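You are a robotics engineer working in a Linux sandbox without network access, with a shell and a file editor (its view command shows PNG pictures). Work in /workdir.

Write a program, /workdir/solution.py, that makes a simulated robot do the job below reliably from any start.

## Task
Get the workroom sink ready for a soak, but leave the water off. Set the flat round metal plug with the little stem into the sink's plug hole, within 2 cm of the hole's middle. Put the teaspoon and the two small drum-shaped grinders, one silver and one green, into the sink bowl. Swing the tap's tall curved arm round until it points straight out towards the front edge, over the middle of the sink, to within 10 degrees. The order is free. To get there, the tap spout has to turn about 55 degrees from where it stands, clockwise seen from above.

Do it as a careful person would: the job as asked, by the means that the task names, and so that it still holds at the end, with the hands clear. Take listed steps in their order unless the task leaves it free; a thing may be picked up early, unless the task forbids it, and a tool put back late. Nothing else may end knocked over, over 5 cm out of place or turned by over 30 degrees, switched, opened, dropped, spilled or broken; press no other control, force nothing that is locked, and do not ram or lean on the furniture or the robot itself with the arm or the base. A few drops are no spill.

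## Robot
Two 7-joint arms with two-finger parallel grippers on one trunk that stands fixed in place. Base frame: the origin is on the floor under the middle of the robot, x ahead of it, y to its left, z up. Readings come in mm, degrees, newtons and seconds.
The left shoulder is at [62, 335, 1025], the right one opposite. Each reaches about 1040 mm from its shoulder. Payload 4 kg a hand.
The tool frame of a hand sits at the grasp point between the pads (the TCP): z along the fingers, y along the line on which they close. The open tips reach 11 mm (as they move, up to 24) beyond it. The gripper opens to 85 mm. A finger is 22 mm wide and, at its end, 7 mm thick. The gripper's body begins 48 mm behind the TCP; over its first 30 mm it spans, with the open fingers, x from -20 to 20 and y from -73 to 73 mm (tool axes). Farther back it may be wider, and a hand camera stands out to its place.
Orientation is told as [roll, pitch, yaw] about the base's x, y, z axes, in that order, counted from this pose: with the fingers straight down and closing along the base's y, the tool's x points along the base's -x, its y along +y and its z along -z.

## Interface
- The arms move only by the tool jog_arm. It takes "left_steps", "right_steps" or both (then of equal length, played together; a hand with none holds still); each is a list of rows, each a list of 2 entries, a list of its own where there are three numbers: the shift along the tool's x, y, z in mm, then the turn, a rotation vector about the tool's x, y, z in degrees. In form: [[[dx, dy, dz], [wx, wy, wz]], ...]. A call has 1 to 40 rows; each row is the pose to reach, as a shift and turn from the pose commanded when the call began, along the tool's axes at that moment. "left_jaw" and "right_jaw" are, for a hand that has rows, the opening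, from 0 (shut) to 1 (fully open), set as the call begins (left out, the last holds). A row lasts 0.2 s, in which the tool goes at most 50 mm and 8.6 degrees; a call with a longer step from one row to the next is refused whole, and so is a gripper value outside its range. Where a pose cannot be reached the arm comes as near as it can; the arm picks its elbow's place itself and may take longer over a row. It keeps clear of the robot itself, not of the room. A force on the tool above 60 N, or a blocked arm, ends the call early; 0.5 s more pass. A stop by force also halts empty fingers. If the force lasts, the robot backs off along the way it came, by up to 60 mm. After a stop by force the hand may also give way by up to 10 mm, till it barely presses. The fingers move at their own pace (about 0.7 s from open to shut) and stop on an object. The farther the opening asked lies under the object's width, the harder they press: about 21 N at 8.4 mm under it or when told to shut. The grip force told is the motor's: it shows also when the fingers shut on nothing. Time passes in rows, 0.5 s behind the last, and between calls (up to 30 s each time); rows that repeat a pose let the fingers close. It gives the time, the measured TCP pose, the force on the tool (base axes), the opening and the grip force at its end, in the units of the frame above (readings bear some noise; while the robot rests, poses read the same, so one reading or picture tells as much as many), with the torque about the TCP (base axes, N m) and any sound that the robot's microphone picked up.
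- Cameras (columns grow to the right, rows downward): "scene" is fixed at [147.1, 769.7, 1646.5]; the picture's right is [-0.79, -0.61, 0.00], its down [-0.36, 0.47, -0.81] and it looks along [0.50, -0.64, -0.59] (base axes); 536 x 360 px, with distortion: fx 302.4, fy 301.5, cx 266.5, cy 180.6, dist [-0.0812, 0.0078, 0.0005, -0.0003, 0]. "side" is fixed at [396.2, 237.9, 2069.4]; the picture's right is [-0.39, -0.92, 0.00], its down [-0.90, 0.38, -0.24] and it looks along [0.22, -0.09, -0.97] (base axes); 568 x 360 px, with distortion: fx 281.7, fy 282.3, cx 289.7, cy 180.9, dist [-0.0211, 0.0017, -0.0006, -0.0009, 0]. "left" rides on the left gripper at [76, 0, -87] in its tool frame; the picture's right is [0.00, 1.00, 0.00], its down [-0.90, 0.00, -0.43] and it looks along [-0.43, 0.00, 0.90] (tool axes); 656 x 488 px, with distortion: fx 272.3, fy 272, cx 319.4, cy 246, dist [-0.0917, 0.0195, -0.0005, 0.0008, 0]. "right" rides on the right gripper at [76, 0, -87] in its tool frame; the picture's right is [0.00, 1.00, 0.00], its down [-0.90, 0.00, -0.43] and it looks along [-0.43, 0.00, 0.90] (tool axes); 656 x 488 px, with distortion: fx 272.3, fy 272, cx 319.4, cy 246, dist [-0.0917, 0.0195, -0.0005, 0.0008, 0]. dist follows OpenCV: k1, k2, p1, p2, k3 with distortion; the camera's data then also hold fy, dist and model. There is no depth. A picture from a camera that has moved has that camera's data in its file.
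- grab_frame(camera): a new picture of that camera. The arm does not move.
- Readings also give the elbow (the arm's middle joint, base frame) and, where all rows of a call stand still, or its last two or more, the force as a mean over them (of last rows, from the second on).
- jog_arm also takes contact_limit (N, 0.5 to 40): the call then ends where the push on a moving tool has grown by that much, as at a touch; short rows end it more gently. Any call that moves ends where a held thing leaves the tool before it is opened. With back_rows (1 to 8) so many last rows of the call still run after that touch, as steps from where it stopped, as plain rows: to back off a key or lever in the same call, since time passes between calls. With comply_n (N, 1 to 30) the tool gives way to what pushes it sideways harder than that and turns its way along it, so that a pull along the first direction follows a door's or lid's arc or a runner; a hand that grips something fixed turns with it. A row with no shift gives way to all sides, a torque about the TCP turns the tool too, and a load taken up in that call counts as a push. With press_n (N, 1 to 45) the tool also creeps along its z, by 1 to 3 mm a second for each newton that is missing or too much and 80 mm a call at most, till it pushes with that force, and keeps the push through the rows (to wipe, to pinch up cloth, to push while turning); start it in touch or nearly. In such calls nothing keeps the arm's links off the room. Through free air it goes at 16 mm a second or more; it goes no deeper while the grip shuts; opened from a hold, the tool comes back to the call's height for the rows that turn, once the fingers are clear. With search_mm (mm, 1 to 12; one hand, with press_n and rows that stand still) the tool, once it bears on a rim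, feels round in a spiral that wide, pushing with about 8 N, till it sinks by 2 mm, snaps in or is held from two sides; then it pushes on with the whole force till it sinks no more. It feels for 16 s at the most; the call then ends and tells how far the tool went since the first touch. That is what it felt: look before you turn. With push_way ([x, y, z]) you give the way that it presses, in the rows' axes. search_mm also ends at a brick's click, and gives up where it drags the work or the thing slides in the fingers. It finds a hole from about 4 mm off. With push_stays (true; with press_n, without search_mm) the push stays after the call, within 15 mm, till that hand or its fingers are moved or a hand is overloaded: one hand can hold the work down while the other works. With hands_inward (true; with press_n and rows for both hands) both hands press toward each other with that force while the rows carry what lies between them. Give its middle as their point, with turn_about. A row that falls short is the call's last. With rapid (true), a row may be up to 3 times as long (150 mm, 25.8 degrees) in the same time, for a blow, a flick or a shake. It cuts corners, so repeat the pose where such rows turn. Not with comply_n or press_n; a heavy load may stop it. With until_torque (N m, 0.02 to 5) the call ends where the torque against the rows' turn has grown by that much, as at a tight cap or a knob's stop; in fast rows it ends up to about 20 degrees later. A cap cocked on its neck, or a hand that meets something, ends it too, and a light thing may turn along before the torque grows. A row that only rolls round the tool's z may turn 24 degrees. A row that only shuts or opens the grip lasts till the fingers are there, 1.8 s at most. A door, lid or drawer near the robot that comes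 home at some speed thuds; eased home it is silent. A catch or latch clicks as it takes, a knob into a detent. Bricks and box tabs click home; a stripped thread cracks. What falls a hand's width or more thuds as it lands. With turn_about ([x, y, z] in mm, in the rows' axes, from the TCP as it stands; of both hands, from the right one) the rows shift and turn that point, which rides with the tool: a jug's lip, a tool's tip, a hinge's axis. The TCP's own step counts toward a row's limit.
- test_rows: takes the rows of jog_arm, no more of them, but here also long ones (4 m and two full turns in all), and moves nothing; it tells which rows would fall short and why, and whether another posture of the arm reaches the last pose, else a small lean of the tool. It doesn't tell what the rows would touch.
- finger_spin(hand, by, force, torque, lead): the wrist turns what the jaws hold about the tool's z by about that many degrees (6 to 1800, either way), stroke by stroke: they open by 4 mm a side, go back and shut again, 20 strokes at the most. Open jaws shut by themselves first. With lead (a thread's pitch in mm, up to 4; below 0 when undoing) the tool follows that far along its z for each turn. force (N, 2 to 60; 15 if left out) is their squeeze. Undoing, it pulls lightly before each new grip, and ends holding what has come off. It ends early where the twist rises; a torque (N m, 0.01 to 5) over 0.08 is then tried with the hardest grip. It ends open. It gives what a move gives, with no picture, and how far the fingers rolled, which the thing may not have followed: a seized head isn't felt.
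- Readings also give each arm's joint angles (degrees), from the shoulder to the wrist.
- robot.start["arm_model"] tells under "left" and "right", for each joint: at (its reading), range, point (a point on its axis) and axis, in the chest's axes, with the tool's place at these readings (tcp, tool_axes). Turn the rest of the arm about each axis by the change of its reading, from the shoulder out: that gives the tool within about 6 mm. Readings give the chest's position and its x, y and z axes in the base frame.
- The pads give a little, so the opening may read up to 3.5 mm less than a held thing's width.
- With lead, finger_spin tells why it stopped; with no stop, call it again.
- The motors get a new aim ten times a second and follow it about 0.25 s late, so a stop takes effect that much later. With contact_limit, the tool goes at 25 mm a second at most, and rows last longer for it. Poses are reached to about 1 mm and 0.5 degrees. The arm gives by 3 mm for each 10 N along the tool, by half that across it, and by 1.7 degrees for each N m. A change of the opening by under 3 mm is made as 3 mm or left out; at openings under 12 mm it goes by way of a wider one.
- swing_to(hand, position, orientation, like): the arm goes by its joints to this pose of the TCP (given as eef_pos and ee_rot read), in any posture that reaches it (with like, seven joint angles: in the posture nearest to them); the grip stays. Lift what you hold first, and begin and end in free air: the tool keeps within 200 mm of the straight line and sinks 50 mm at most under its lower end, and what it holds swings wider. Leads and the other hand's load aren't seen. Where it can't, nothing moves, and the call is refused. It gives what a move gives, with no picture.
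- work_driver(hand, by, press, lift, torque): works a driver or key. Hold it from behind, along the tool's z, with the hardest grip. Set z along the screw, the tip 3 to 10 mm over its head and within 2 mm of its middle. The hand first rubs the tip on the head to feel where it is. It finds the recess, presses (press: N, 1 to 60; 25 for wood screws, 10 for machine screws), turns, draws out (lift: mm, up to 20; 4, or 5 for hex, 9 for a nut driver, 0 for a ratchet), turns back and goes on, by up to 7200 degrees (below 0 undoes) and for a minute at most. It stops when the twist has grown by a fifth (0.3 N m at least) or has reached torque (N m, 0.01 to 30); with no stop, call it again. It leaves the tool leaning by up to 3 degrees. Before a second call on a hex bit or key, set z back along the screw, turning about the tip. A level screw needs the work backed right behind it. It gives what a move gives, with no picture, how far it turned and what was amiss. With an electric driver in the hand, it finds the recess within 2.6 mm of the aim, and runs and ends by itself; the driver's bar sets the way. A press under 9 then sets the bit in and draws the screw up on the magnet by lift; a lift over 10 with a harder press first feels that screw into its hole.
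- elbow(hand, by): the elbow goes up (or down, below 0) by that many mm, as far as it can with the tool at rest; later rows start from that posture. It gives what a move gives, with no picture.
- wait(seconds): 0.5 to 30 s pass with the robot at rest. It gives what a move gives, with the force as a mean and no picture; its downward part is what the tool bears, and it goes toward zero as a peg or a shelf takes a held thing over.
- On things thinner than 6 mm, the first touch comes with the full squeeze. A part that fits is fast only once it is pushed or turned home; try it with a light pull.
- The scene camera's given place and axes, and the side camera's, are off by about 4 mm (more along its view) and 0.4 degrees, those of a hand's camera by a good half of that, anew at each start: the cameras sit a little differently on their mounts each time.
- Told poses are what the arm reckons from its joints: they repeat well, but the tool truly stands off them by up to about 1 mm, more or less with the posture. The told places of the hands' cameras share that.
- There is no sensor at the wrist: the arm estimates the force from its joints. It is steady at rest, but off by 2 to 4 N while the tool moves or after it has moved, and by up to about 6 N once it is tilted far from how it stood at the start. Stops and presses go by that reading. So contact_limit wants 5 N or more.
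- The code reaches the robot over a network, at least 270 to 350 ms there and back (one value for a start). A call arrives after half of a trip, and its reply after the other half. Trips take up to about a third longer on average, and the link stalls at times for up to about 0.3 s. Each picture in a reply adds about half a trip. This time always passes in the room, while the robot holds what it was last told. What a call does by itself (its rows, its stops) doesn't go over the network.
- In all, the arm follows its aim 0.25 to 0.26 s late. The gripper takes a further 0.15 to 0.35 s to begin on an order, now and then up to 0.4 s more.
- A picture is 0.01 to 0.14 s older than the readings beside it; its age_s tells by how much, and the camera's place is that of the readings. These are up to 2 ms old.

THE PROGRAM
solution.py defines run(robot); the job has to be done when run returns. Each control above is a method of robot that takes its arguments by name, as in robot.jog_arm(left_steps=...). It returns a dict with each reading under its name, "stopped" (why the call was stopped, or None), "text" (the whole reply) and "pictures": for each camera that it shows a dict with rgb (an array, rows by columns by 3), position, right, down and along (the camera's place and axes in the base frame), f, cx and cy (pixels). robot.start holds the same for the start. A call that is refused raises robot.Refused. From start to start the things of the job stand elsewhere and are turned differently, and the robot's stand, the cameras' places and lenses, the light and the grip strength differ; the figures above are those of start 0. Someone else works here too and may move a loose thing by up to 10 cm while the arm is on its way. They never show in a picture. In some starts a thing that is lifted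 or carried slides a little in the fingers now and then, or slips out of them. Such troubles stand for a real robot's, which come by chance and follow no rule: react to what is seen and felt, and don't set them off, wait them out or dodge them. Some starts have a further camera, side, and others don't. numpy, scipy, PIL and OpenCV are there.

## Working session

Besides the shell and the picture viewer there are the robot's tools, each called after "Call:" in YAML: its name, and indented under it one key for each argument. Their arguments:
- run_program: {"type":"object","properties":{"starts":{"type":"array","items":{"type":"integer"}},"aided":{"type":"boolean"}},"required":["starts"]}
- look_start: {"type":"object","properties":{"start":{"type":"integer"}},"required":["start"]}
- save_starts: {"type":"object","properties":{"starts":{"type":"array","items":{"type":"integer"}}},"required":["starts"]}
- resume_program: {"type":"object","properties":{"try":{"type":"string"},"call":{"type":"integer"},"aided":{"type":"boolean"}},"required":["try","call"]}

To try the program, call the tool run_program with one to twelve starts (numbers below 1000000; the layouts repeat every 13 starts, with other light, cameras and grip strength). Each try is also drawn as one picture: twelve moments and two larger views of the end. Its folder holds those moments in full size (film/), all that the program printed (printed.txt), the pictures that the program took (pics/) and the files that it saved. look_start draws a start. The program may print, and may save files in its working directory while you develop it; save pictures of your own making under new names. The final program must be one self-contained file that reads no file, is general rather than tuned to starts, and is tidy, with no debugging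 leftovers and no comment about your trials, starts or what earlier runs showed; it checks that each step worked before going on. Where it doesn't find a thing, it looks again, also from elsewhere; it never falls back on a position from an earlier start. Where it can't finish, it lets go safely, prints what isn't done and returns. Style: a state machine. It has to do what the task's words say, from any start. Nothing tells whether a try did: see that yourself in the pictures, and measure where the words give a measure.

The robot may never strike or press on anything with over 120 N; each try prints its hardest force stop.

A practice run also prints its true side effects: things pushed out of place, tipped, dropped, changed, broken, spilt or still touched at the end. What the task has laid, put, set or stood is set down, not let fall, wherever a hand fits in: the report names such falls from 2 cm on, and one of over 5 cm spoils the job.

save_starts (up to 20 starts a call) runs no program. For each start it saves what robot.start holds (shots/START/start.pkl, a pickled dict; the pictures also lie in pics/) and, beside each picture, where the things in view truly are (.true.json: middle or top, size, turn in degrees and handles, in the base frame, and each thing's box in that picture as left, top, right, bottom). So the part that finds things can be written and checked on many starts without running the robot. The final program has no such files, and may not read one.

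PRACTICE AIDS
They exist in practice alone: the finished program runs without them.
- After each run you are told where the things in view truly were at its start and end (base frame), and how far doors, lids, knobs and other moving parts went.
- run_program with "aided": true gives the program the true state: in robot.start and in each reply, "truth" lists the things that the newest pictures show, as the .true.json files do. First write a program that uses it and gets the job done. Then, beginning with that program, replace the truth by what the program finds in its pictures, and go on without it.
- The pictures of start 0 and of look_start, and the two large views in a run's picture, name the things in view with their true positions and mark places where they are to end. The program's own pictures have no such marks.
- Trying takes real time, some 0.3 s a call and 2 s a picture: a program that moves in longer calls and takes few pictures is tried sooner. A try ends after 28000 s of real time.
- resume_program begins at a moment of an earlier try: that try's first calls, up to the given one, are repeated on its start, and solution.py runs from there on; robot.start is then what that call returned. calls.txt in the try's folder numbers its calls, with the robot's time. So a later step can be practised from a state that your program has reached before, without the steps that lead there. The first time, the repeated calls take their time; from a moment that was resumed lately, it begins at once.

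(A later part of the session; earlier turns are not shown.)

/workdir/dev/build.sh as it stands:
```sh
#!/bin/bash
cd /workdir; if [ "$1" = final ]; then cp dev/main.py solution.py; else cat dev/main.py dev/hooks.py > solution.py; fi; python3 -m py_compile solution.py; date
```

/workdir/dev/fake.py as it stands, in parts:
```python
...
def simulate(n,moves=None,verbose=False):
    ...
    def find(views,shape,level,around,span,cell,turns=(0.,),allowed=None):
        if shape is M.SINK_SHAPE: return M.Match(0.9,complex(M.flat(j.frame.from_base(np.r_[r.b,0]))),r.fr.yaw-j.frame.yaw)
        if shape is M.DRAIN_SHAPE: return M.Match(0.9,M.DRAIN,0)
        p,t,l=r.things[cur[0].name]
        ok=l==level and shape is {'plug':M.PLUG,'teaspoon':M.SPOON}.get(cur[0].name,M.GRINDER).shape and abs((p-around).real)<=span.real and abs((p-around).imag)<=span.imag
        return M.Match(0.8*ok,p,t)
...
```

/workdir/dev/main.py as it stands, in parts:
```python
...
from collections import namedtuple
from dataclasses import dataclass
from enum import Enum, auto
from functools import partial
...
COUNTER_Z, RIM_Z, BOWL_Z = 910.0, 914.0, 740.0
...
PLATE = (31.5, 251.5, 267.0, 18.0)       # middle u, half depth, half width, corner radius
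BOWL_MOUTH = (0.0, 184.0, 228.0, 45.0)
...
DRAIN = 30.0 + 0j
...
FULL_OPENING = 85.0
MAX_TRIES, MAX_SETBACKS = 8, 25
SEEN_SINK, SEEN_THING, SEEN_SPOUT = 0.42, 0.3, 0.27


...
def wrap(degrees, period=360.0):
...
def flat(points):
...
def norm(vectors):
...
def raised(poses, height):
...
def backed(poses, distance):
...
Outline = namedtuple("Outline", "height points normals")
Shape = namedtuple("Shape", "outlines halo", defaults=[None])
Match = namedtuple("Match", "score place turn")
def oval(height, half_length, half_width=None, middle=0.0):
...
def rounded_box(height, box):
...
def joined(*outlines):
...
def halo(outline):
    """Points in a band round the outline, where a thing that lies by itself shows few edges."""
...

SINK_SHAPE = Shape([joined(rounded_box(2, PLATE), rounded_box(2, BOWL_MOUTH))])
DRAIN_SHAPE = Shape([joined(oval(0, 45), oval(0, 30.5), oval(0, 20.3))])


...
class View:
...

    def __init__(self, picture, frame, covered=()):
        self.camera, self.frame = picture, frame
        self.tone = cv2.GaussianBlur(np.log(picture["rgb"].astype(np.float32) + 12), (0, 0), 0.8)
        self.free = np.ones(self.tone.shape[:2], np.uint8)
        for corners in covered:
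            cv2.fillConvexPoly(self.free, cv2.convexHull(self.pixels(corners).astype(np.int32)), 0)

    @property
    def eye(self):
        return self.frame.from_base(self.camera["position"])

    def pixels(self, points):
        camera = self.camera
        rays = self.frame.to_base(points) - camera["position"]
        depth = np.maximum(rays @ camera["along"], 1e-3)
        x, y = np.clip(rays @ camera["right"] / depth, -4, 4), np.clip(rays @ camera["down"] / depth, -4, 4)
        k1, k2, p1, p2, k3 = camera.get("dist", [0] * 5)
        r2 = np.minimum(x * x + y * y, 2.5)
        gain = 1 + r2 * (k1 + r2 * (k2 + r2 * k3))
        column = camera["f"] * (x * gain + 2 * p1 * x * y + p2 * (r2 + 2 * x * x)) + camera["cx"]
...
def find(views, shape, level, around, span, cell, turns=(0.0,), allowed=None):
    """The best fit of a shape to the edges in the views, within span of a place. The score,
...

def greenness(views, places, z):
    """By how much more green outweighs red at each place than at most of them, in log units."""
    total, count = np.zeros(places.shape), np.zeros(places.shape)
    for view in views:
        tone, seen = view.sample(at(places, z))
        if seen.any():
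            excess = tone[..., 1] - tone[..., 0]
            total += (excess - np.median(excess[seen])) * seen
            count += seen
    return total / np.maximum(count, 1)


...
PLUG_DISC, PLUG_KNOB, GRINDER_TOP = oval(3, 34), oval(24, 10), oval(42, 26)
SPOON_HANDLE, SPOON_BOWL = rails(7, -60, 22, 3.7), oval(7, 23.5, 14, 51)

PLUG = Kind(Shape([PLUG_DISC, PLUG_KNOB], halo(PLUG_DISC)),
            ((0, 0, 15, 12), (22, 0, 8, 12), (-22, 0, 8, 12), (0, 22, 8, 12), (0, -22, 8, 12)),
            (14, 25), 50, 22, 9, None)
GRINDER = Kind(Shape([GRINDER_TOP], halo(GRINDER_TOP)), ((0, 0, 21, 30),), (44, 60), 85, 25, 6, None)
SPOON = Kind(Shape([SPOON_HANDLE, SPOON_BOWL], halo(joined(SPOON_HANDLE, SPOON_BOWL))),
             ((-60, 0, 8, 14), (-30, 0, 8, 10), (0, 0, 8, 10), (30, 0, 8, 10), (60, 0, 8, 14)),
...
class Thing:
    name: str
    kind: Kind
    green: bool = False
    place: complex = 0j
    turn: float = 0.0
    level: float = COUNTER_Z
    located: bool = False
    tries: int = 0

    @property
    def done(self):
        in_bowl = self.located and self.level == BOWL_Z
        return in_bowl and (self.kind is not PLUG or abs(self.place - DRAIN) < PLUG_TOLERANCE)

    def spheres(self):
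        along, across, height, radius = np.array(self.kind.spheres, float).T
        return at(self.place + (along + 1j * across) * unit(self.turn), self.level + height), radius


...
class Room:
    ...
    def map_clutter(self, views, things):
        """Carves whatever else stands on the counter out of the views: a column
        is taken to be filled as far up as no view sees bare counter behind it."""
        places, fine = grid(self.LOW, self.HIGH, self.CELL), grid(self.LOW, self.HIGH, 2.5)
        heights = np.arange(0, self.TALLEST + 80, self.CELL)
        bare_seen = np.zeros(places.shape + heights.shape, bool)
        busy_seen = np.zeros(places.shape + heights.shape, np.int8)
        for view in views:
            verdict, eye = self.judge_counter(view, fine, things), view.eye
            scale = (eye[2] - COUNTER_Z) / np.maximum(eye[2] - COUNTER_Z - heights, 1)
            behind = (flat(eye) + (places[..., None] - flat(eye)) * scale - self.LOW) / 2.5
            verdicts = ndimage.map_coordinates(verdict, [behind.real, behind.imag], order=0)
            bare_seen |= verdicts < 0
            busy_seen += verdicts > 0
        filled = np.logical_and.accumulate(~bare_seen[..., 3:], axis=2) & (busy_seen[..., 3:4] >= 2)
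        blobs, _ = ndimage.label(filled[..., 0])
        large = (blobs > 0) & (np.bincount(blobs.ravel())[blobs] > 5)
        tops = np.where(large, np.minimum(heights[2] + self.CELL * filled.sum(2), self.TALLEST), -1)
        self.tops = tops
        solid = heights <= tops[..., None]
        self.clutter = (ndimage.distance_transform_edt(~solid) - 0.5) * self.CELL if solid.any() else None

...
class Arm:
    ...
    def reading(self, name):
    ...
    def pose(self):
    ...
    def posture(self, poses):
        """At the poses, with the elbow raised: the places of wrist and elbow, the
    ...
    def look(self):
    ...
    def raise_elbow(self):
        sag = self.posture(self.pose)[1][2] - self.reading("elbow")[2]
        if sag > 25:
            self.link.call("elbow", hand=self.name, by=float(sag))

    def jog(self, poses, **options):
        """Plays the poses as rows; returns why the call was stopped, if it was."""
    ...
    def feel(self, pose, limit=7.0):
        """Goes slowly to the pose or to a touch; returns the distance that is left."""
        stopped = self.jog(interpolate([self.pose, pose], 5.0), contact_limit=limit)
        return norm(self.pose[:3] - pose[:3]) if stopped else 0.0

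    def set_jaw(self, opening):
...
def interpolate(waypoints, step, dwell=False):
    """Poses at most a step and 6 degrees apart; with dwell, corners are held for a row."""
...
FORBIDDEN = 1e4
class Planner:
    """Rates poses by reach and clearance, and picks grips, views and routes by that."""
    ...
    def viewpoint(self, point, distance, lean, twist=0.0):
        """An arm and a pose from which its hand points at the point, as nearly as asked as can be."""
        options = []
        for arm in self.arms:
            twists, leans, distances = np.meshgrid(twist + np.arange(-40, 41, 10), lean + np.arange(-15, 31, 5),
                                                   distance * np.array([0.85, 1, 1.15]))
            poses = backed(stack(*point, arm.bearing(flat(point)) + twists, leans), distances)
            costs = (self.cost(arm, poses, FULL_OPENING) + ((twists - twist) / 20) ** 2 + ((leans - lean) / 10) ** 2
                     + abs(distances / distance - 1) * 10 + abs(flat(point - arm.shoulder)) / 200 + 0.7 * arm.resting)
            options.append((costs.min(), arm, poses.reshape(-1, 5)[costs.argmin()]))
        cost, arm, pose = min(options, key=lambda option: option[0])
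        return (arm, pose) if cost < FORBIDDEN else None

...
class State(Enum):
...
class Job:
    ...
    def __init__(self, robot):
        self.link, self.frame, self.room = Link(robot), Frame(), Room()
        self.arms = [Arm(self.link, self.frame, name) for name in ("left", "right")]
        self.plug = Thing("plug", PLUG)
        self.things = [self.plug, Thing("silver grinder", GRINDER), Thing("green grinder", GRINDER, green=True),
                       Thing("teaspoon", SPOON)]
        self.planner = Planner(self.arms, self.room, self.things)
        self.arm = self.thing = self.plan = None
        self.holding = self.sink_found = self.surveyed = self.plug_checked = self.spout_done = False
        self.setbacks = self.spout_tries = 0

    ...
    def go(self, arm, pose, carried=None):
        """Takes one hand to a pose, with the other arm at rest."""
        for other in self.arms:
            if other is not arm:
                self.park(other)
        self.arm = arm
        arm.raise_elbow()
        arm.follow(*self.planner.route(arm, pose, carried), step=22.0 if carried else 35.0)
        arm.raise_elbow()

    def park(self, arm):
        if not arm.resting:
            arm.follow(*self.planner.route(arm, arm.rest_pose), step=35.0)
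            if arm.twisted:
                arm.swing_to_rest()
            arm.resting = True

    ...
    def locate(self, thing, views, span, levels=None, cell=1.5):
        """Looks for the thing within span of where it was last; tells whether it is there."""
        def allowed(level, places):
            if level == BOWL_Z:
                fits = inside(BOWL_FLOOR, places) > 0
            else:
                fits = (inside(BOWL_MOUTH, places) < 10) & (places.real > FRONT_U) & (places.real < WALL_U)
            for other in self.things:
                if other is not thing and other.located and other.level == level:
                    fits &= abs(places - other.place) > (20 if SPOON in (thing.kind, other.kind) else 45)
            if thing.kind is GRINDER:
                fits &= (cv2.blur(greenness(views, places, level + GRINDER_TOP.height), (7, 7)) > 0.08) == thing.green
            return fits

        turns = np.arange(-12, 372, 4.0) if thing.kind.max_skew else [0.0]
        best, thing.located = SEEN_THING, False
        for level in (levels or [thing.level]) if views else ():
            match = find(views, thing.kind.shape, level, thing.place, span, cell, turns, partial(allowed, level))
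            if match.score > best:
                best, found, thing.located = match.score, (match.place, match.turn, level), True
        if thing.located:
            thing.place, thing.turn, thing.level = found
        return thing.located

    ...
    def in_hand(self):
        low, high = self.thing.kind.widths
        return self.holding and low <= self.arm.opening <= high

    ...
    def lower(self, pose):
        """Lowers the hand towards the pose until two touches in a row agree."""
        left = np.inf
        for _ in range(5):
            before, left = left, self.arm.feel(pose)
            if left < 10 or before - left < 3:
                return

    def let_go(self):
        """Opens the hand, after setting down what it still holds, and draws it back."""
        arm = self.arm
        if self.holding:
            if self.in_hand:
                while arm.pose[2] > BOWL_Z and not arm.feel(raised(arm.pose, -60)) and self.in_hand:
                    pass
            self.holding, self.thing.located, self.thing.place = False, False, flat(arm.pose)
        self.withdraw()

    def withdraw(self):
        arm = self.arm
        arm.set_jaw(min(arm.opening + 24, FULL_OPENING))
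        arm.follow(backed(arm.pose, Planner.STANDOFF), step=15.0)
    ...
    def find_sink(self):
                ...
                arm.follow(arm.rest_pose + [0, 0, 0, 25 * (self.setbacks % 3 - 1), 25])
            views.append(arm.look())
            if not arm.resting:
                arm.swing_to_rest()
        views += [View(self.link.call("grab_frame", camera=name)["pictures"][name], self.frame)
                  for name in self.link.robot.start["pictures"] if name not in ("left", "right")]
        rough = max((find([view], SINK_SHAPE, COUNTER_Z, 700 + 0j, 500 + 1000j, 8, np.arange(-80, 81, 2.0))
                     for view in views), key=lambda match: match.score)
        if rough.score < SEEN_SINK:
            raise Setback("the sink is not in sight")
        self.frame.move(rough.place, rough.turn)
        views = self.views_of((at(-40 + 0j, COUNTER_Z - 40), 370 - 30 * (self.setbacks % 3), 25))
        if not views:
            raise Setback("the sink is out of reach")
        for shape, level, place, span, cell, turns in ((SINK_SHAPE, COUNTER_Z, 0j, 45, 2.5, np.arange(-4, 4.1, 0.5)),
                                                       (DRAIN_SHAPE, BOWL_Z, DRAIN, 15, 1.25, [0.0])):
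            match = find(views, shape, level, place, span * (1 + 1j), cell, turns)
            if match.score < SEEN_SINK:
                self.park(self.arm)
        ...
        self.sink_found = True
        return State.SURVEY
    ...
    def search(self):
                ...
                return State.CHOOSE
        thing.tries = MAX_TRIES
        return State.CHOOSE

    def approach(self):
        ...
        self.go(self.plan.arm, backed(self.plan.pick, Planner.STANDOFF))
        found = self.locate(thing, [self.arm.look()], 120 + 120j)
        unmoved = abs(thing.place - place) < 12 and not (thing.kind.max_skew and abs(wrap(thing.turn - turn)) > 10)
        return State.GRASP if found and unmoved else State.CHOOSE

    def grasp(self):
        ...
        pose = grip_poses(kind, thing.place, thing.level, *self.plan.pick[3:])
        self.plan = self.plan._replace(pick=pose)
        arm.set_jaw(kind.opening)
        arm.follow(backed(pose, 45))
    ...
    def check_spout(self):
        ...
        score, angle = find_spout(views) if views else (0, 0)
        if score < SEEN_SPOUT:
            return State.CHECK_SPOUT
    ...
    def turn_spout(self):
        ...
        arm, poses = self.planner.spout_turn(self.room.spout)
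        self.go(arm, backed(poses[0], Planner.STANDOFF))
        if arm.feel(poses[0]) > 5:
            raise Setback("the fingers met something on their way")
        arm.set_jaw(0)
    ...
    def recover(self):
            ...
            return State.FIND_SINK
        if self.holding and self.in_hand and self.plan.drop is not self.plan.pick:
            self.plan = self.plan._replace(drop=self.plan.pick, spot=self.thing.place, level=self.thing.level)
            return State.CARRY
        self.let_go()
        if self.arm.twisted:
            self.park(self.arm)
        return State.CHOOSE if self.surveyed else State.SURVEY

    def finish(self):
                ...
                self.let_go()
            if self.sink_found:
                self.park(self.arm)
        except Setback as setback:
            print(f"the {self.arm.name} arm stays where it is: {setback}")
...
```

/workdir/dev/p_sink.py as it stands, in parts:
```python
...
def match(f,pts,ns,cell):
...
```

```bash
cd /workdir/dev && cp main.py main_v2.py && python3 - <<'EOF'
import re
s=open('main.py').read()
def rep(a,b,n=1):
    global s
    assert s.count(a)==n,(a,s.count(a))
    s=s.replace(a,b)
rep("""MAX_TRIES, MAX_SETBACKS = 8, 25
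SEEN_SINK, SEEN_THING, SEEN_SPOUT = 0.42, 0.3, 0.27
""","""MAX_TRIES, MAX_SETBACKS = 12, 40
SPOUT_LEAST_SCORE = 0.27
""")
rep("""Shape = namedtuple("Shape", "outlines halo", defaults=[None])""","""Shape = namedtuple("Shape", "outlines least_score halo", defaults=[None])""")
rep("""SINK_SHAPE = Shape([joined(rounded_box(2, PLATE), rounded_box(2, BOWL_MOUTH))])
DRAIN_SHAPE = Shape([joined(oval(0, 45), oval(0, 30.5), oval(0, 20.3))])
""","""SINK_SHAPE = Shape([joined(rounded_box(2, PLATE), rounded_box(2, BOWL_MOUTH))], 0.42)
DRAIN_SHAPE = Shape([joined(oval(0, 45), oval(0, 30.5), oval(0, 20.3))], 0.42)
OPEN_HOLE_SHAPE = Shape([oval(0, 30.5), oval(0, 20.3)], 0.6)
""")
rep("Shape([PLUG_DISC, PLUG_KNOB], halo(PLUG_DISC)),","Shape([PLUG_DISC, PLUG_KNOB], 0.39),")
rep("Shape([GRINDER_TOP], halo(GRINDER_TOP))","Shape([GRINDER_TOP], 0.3, halo(GRINDER_TOP))")
rep("Shape([SPOON_HANDLE, SPOON_BOWL], halo(","Shape([SPOON_HANDLE, SPOON_BOWL], 0.3, halo(")
rep("""def greenness(""","""def hole_is_open(views):
    return find(views, OPEN_HOLE_SHAPE, BOWL_Z, DRAIN, 6 + 6j, 1.25).score > OPEN_HOLE_SHAPE.least_score


def greenness(""")
rep("from dataclasses import dataclass\n","from dataclasses import dataclass\n")
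rep("""    tries: int = 0
""","""    tries: int = 0
    mirages: tuple = ()  # places where it seemed to be, but was not seen from close by
""")
rep("        self.tops = tops\n","")
rep("""    @property
    def twisted(self):
        joints = self.reading("joint angles")
        return joints[5] < 0 or abs(joints[6]) > 120
""","""    def wound_up(self, limit):
        \"\"\"Whether the upper arm has rolled by more than the limit, or the wrist has flipped.\"\"\"
        joints = self.reading("joint angles")
        return abs(joints[2]) > limit or joints[5] < 0 or abs(joints[6]) > 120
""")
rep("""        sag = self.posture(self.pose)[1][2] - self.reading("elbow")[2]
        if sag > 25:
""","""        \"\"\"Keeps the elbow where plans expect it, unless the upper arm stands so steep that the shoulder would spin.\"\"\"
        sag = self.posture(self.pose)[1][2] - self.reading("elbow")[2]
        if sag > 25 and self.reading("joint angles")[1] > 25 and not self.wound_up(85):
""")
rep("""        stopped = self.jog(interpolate([self.pose, pose], 5.0), contact_limit=limit)
        return norm(self.pose[:3] - pose[:3]) if stopped else 0.0
""","""        self.jog(interpolate([self.pose, pose], 5.0)[:40], contact_limit=limit)
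        return norm(self.pose[:3] - pose[:3])
""")
rep("""Goes slowly to the pose or to a touch;""","""Goes slowly towards the pose, no farther than to a touch;""")
rep("return (arm, pose) if cost < FORBIDDEN else None","return (arm, pose) if cost < 100 else None")
rep("""            if other is not arm:
                self.park(other)
        self.arm = arm
        arm.raise_elbow()
""","""            if other is not arm or (arm.wound_up(60) and not carried):
                self.park(other)
        self.arm = arm
""")
rep("            if arm.twisted:\n","            if arm.wound_up(15):\n")
rep("""            if thing.kind is GRINDER:
                fits &= (cv2""","""            for mirage in thing.mirages:
                fits &= abs(places - mirage) > 20
            if thing.kind is PLUG and level == BOWL_Z and hole_is_open(views):
                fits &= abs(places - DRAIN) > 35
            if thing.kind is GRINDER:
                fits &= (cv2""")
rep("""        best, thing.located = SEEN_THING, False""","""        best, thing.located = thing.kind.shape.least_score, False""")
rep("""        for _ in range(5):
            before, left = left, self.arm.feel(pose)""","""        for _ in range(8):
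            before, left = left, self.arm.feel(pose)""")
rep("""        arm = self.arm
        if self.holding:
            if self.in_hand:
                while arm.pose[2] > BOWL_Z and not arm.feel(raised(arm.pose, -60)) and self.in_hand:
                    pass
            self.holding, self.thing.located, self.thing.place = False, False, flat(arm.pose)
        self.withdraw()

    def withdraw(self):
        arm = self.arm
""","""        pose = self.arm.pose
        if self.in_hand:
            self.lower(raised(pose, BOWL_Z - pose[2]))
        if self.holding:
            self.holding, self.thing.located, self.thing.place = False, False, flat(pose)
        if self.engaged:
            self.withdraw()

    def withdraw(self):
        arm, self.engaged = self.arm, False
""")
rep("""        self.holding = self.sink_found = self.surveyed = self.plug_checked = self.spout_done = False
""","""        self.engaged = self.holding = False  # the fingers are round something; they are shut on a thing
        self.sink_found = self.surveyed = self.plug_checked = self.spout_done = False
""")
rep("if rough.score < SEEN_SINK:","if rough.score < SINK_SHAPE.least_score:")
rep("if match.score < SEEN_SINK:","if match.score < shape.least_score:")
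rep("""        thing.tries = MAX_TRIES
        return State.CHOOSE
""","""        thing.place, thing.mirages = last, ()
        thing.tries += MAX_TRIES // 2
        return State.CHOOSE
""")
rep("""        found = self.locate(thing, [self.arm.look()], 120 + 120j)
        unmoved = abs(thing.place - place) < 12 and not (thing.kind.max_skew and abs(wrap(thing.turn - turn)) > 10)
        return State.GRASP if found and unmoved else State.CHOOSE
""","""        if not self.locate(thing, [self.arm.look()], 120 + 120j):
            thing.mirages += (place,)
            return State.SEARCH
        thing.mirages = ()
        moved = abs(thing.place - place) > 12 or (thing.kind.max_skew and abs(wrap(thing.turn - turn)) > 10)
        return State.CHOOSE if moved else State.GRASP
""")
rep("""        self.plan = self.plan._replace(pick=pose)
""","""        self.plan, self.engaged = self.plan._replace(pick=pose), True
""")
rep("if score < SEEN_SPOUT:","if score < SPOUT_LEAST_SCORE:")
rep("""        self.go(arm, backed(poses[0], Planner.STANDOFF))
""","""        self.go(arm, backed(poses[0], Planner.STANDOFF))
        self.engaged = True
""")
rep("if self.holding and self.in_hand and self.plan.drop","if self.in_hand and self.plan.drop")
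rep("""        self.let_go()
        if self.arm.twisted:
            self.park(self.arm)
        return""","""        self.let_go()
        return""")
rep("""            if self.holding:
                self.let_go()
            if self.sink_found:
                self.park(self.arm)""","""            if self.sink_found:
                self.let_go()
                self.park(self.arm)""")
rep("""        low, high = self.thing.kind.widths
        return self.holding and low <= self.arm.opening <= high""","""        return self.holding and self.thing.kind.widths[0] <= self.arm.opening <= self.thing.kind.widths[1]""")
open('main.py','w').write(s)
EOF
sed -i 's/        if shape is M.DRAIN_SHAPE: return M.Match(0.9,M.DRAIN,0)/        if shape is M.DRAIN_SHAPE: return M.Match(0.9,M.DRAIN,0)\n        if shape is M.OPEN_HOLE_SHAPE: return M.Match(0,M.DRAIN,0)/' fake.py
time python3 fake.py 2>&1 | cut -c1-140 | grep -v '^    [sgt]' ; ./build.sh
```

```text
0 calls 96 rows 581 minbend 28 The sink is ready for a soak.
    views 8
    plug 9 l [-204, 376, 945, -20, 32]->[22, 3, 775, -22, 32]
1 calls 95 rows 576 minbend 19 The sink is ready for a soak.
    views 8
    plug 12 l [34, 486, 944, 17, 44]->[22, 5, 774, -35, 44]
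2 calls 95 rows 579 minbend 27 The sink is ready for a soak.
    views 8
    plug 9 l [37, 510, 945, 36, 12]->[27, 0, 775, -9, 12]
3 calls 95 rows 558 minbend 23 The sink is ready for a soak.
    views 8
    plug 13 l [143, 330, 943, -5, 48]->[24, 7, 773, -47, 48]
4 calls 95 rows 583 minbend 25 The sink is ready for a soak.
    views 8
    plug 9 l [20, 529, 945, 15, 32]->[22, 3, 775, -21, 32]
5 calls 111 rows 742 minbend 18 The sink is ready for a soak.
    views 8
    plug 44 l [213, 371, 942, 9, 56]->[54, 353, 942, 50, 56]
    plug 9 l [52, 359, 945, 10, 32]->[22, 4, 775, -26, 32]
6 calls 98 rows 592 minbend 23 The sink is ready for a soak.
    views 8
    plug 9 l [-277, 294, 946, -11, 24]->[24, 2, 776, -21, 24]
7 calls 95 rows 583 minbend 28 The sink is ready for a soak.
    views 8
    plug 15 r [6, 521, 943, 59, 48]->[24, -7, 773, 52, 48]
8 calls 94 rows 556 minbend 26 The sink is ready for a soak.
    views 8
    plug 9 l [-55, 467, 945, 52, 16]->[26, 1, 775, -16, 16]
9 calls 98 rows 668 minbend 11 The sink is ready for a soak.
    views 8
    plug 9 l [-51, 453, 946, 32, 28]->[23, 3, 776, -22, 28]
10 calls 96 rows 565 minbend 29 The sink is ready for a soak.
    views 8
    plug 11 l [150, 305, 945, -2, 40]->[24, 8, 775, -54, 40]
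11 calls 95 rows 588 minbend 23 The sink is ready for a soak.
    views 8
    plug 24 l [150, 395, 943, -3, 52]->[24, 7, 773, -48, 52]
12 calls 101 rows 691 minbend 24 The sink is ready for a soak.
    views 8
    plug 11 l [111, 308, 945, 14, 40]->[22, 6, 775, -38, 40]
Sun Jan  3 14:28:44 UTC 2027
real	0m58.289s
user	0m55.906s
sys	0m0.406s
```

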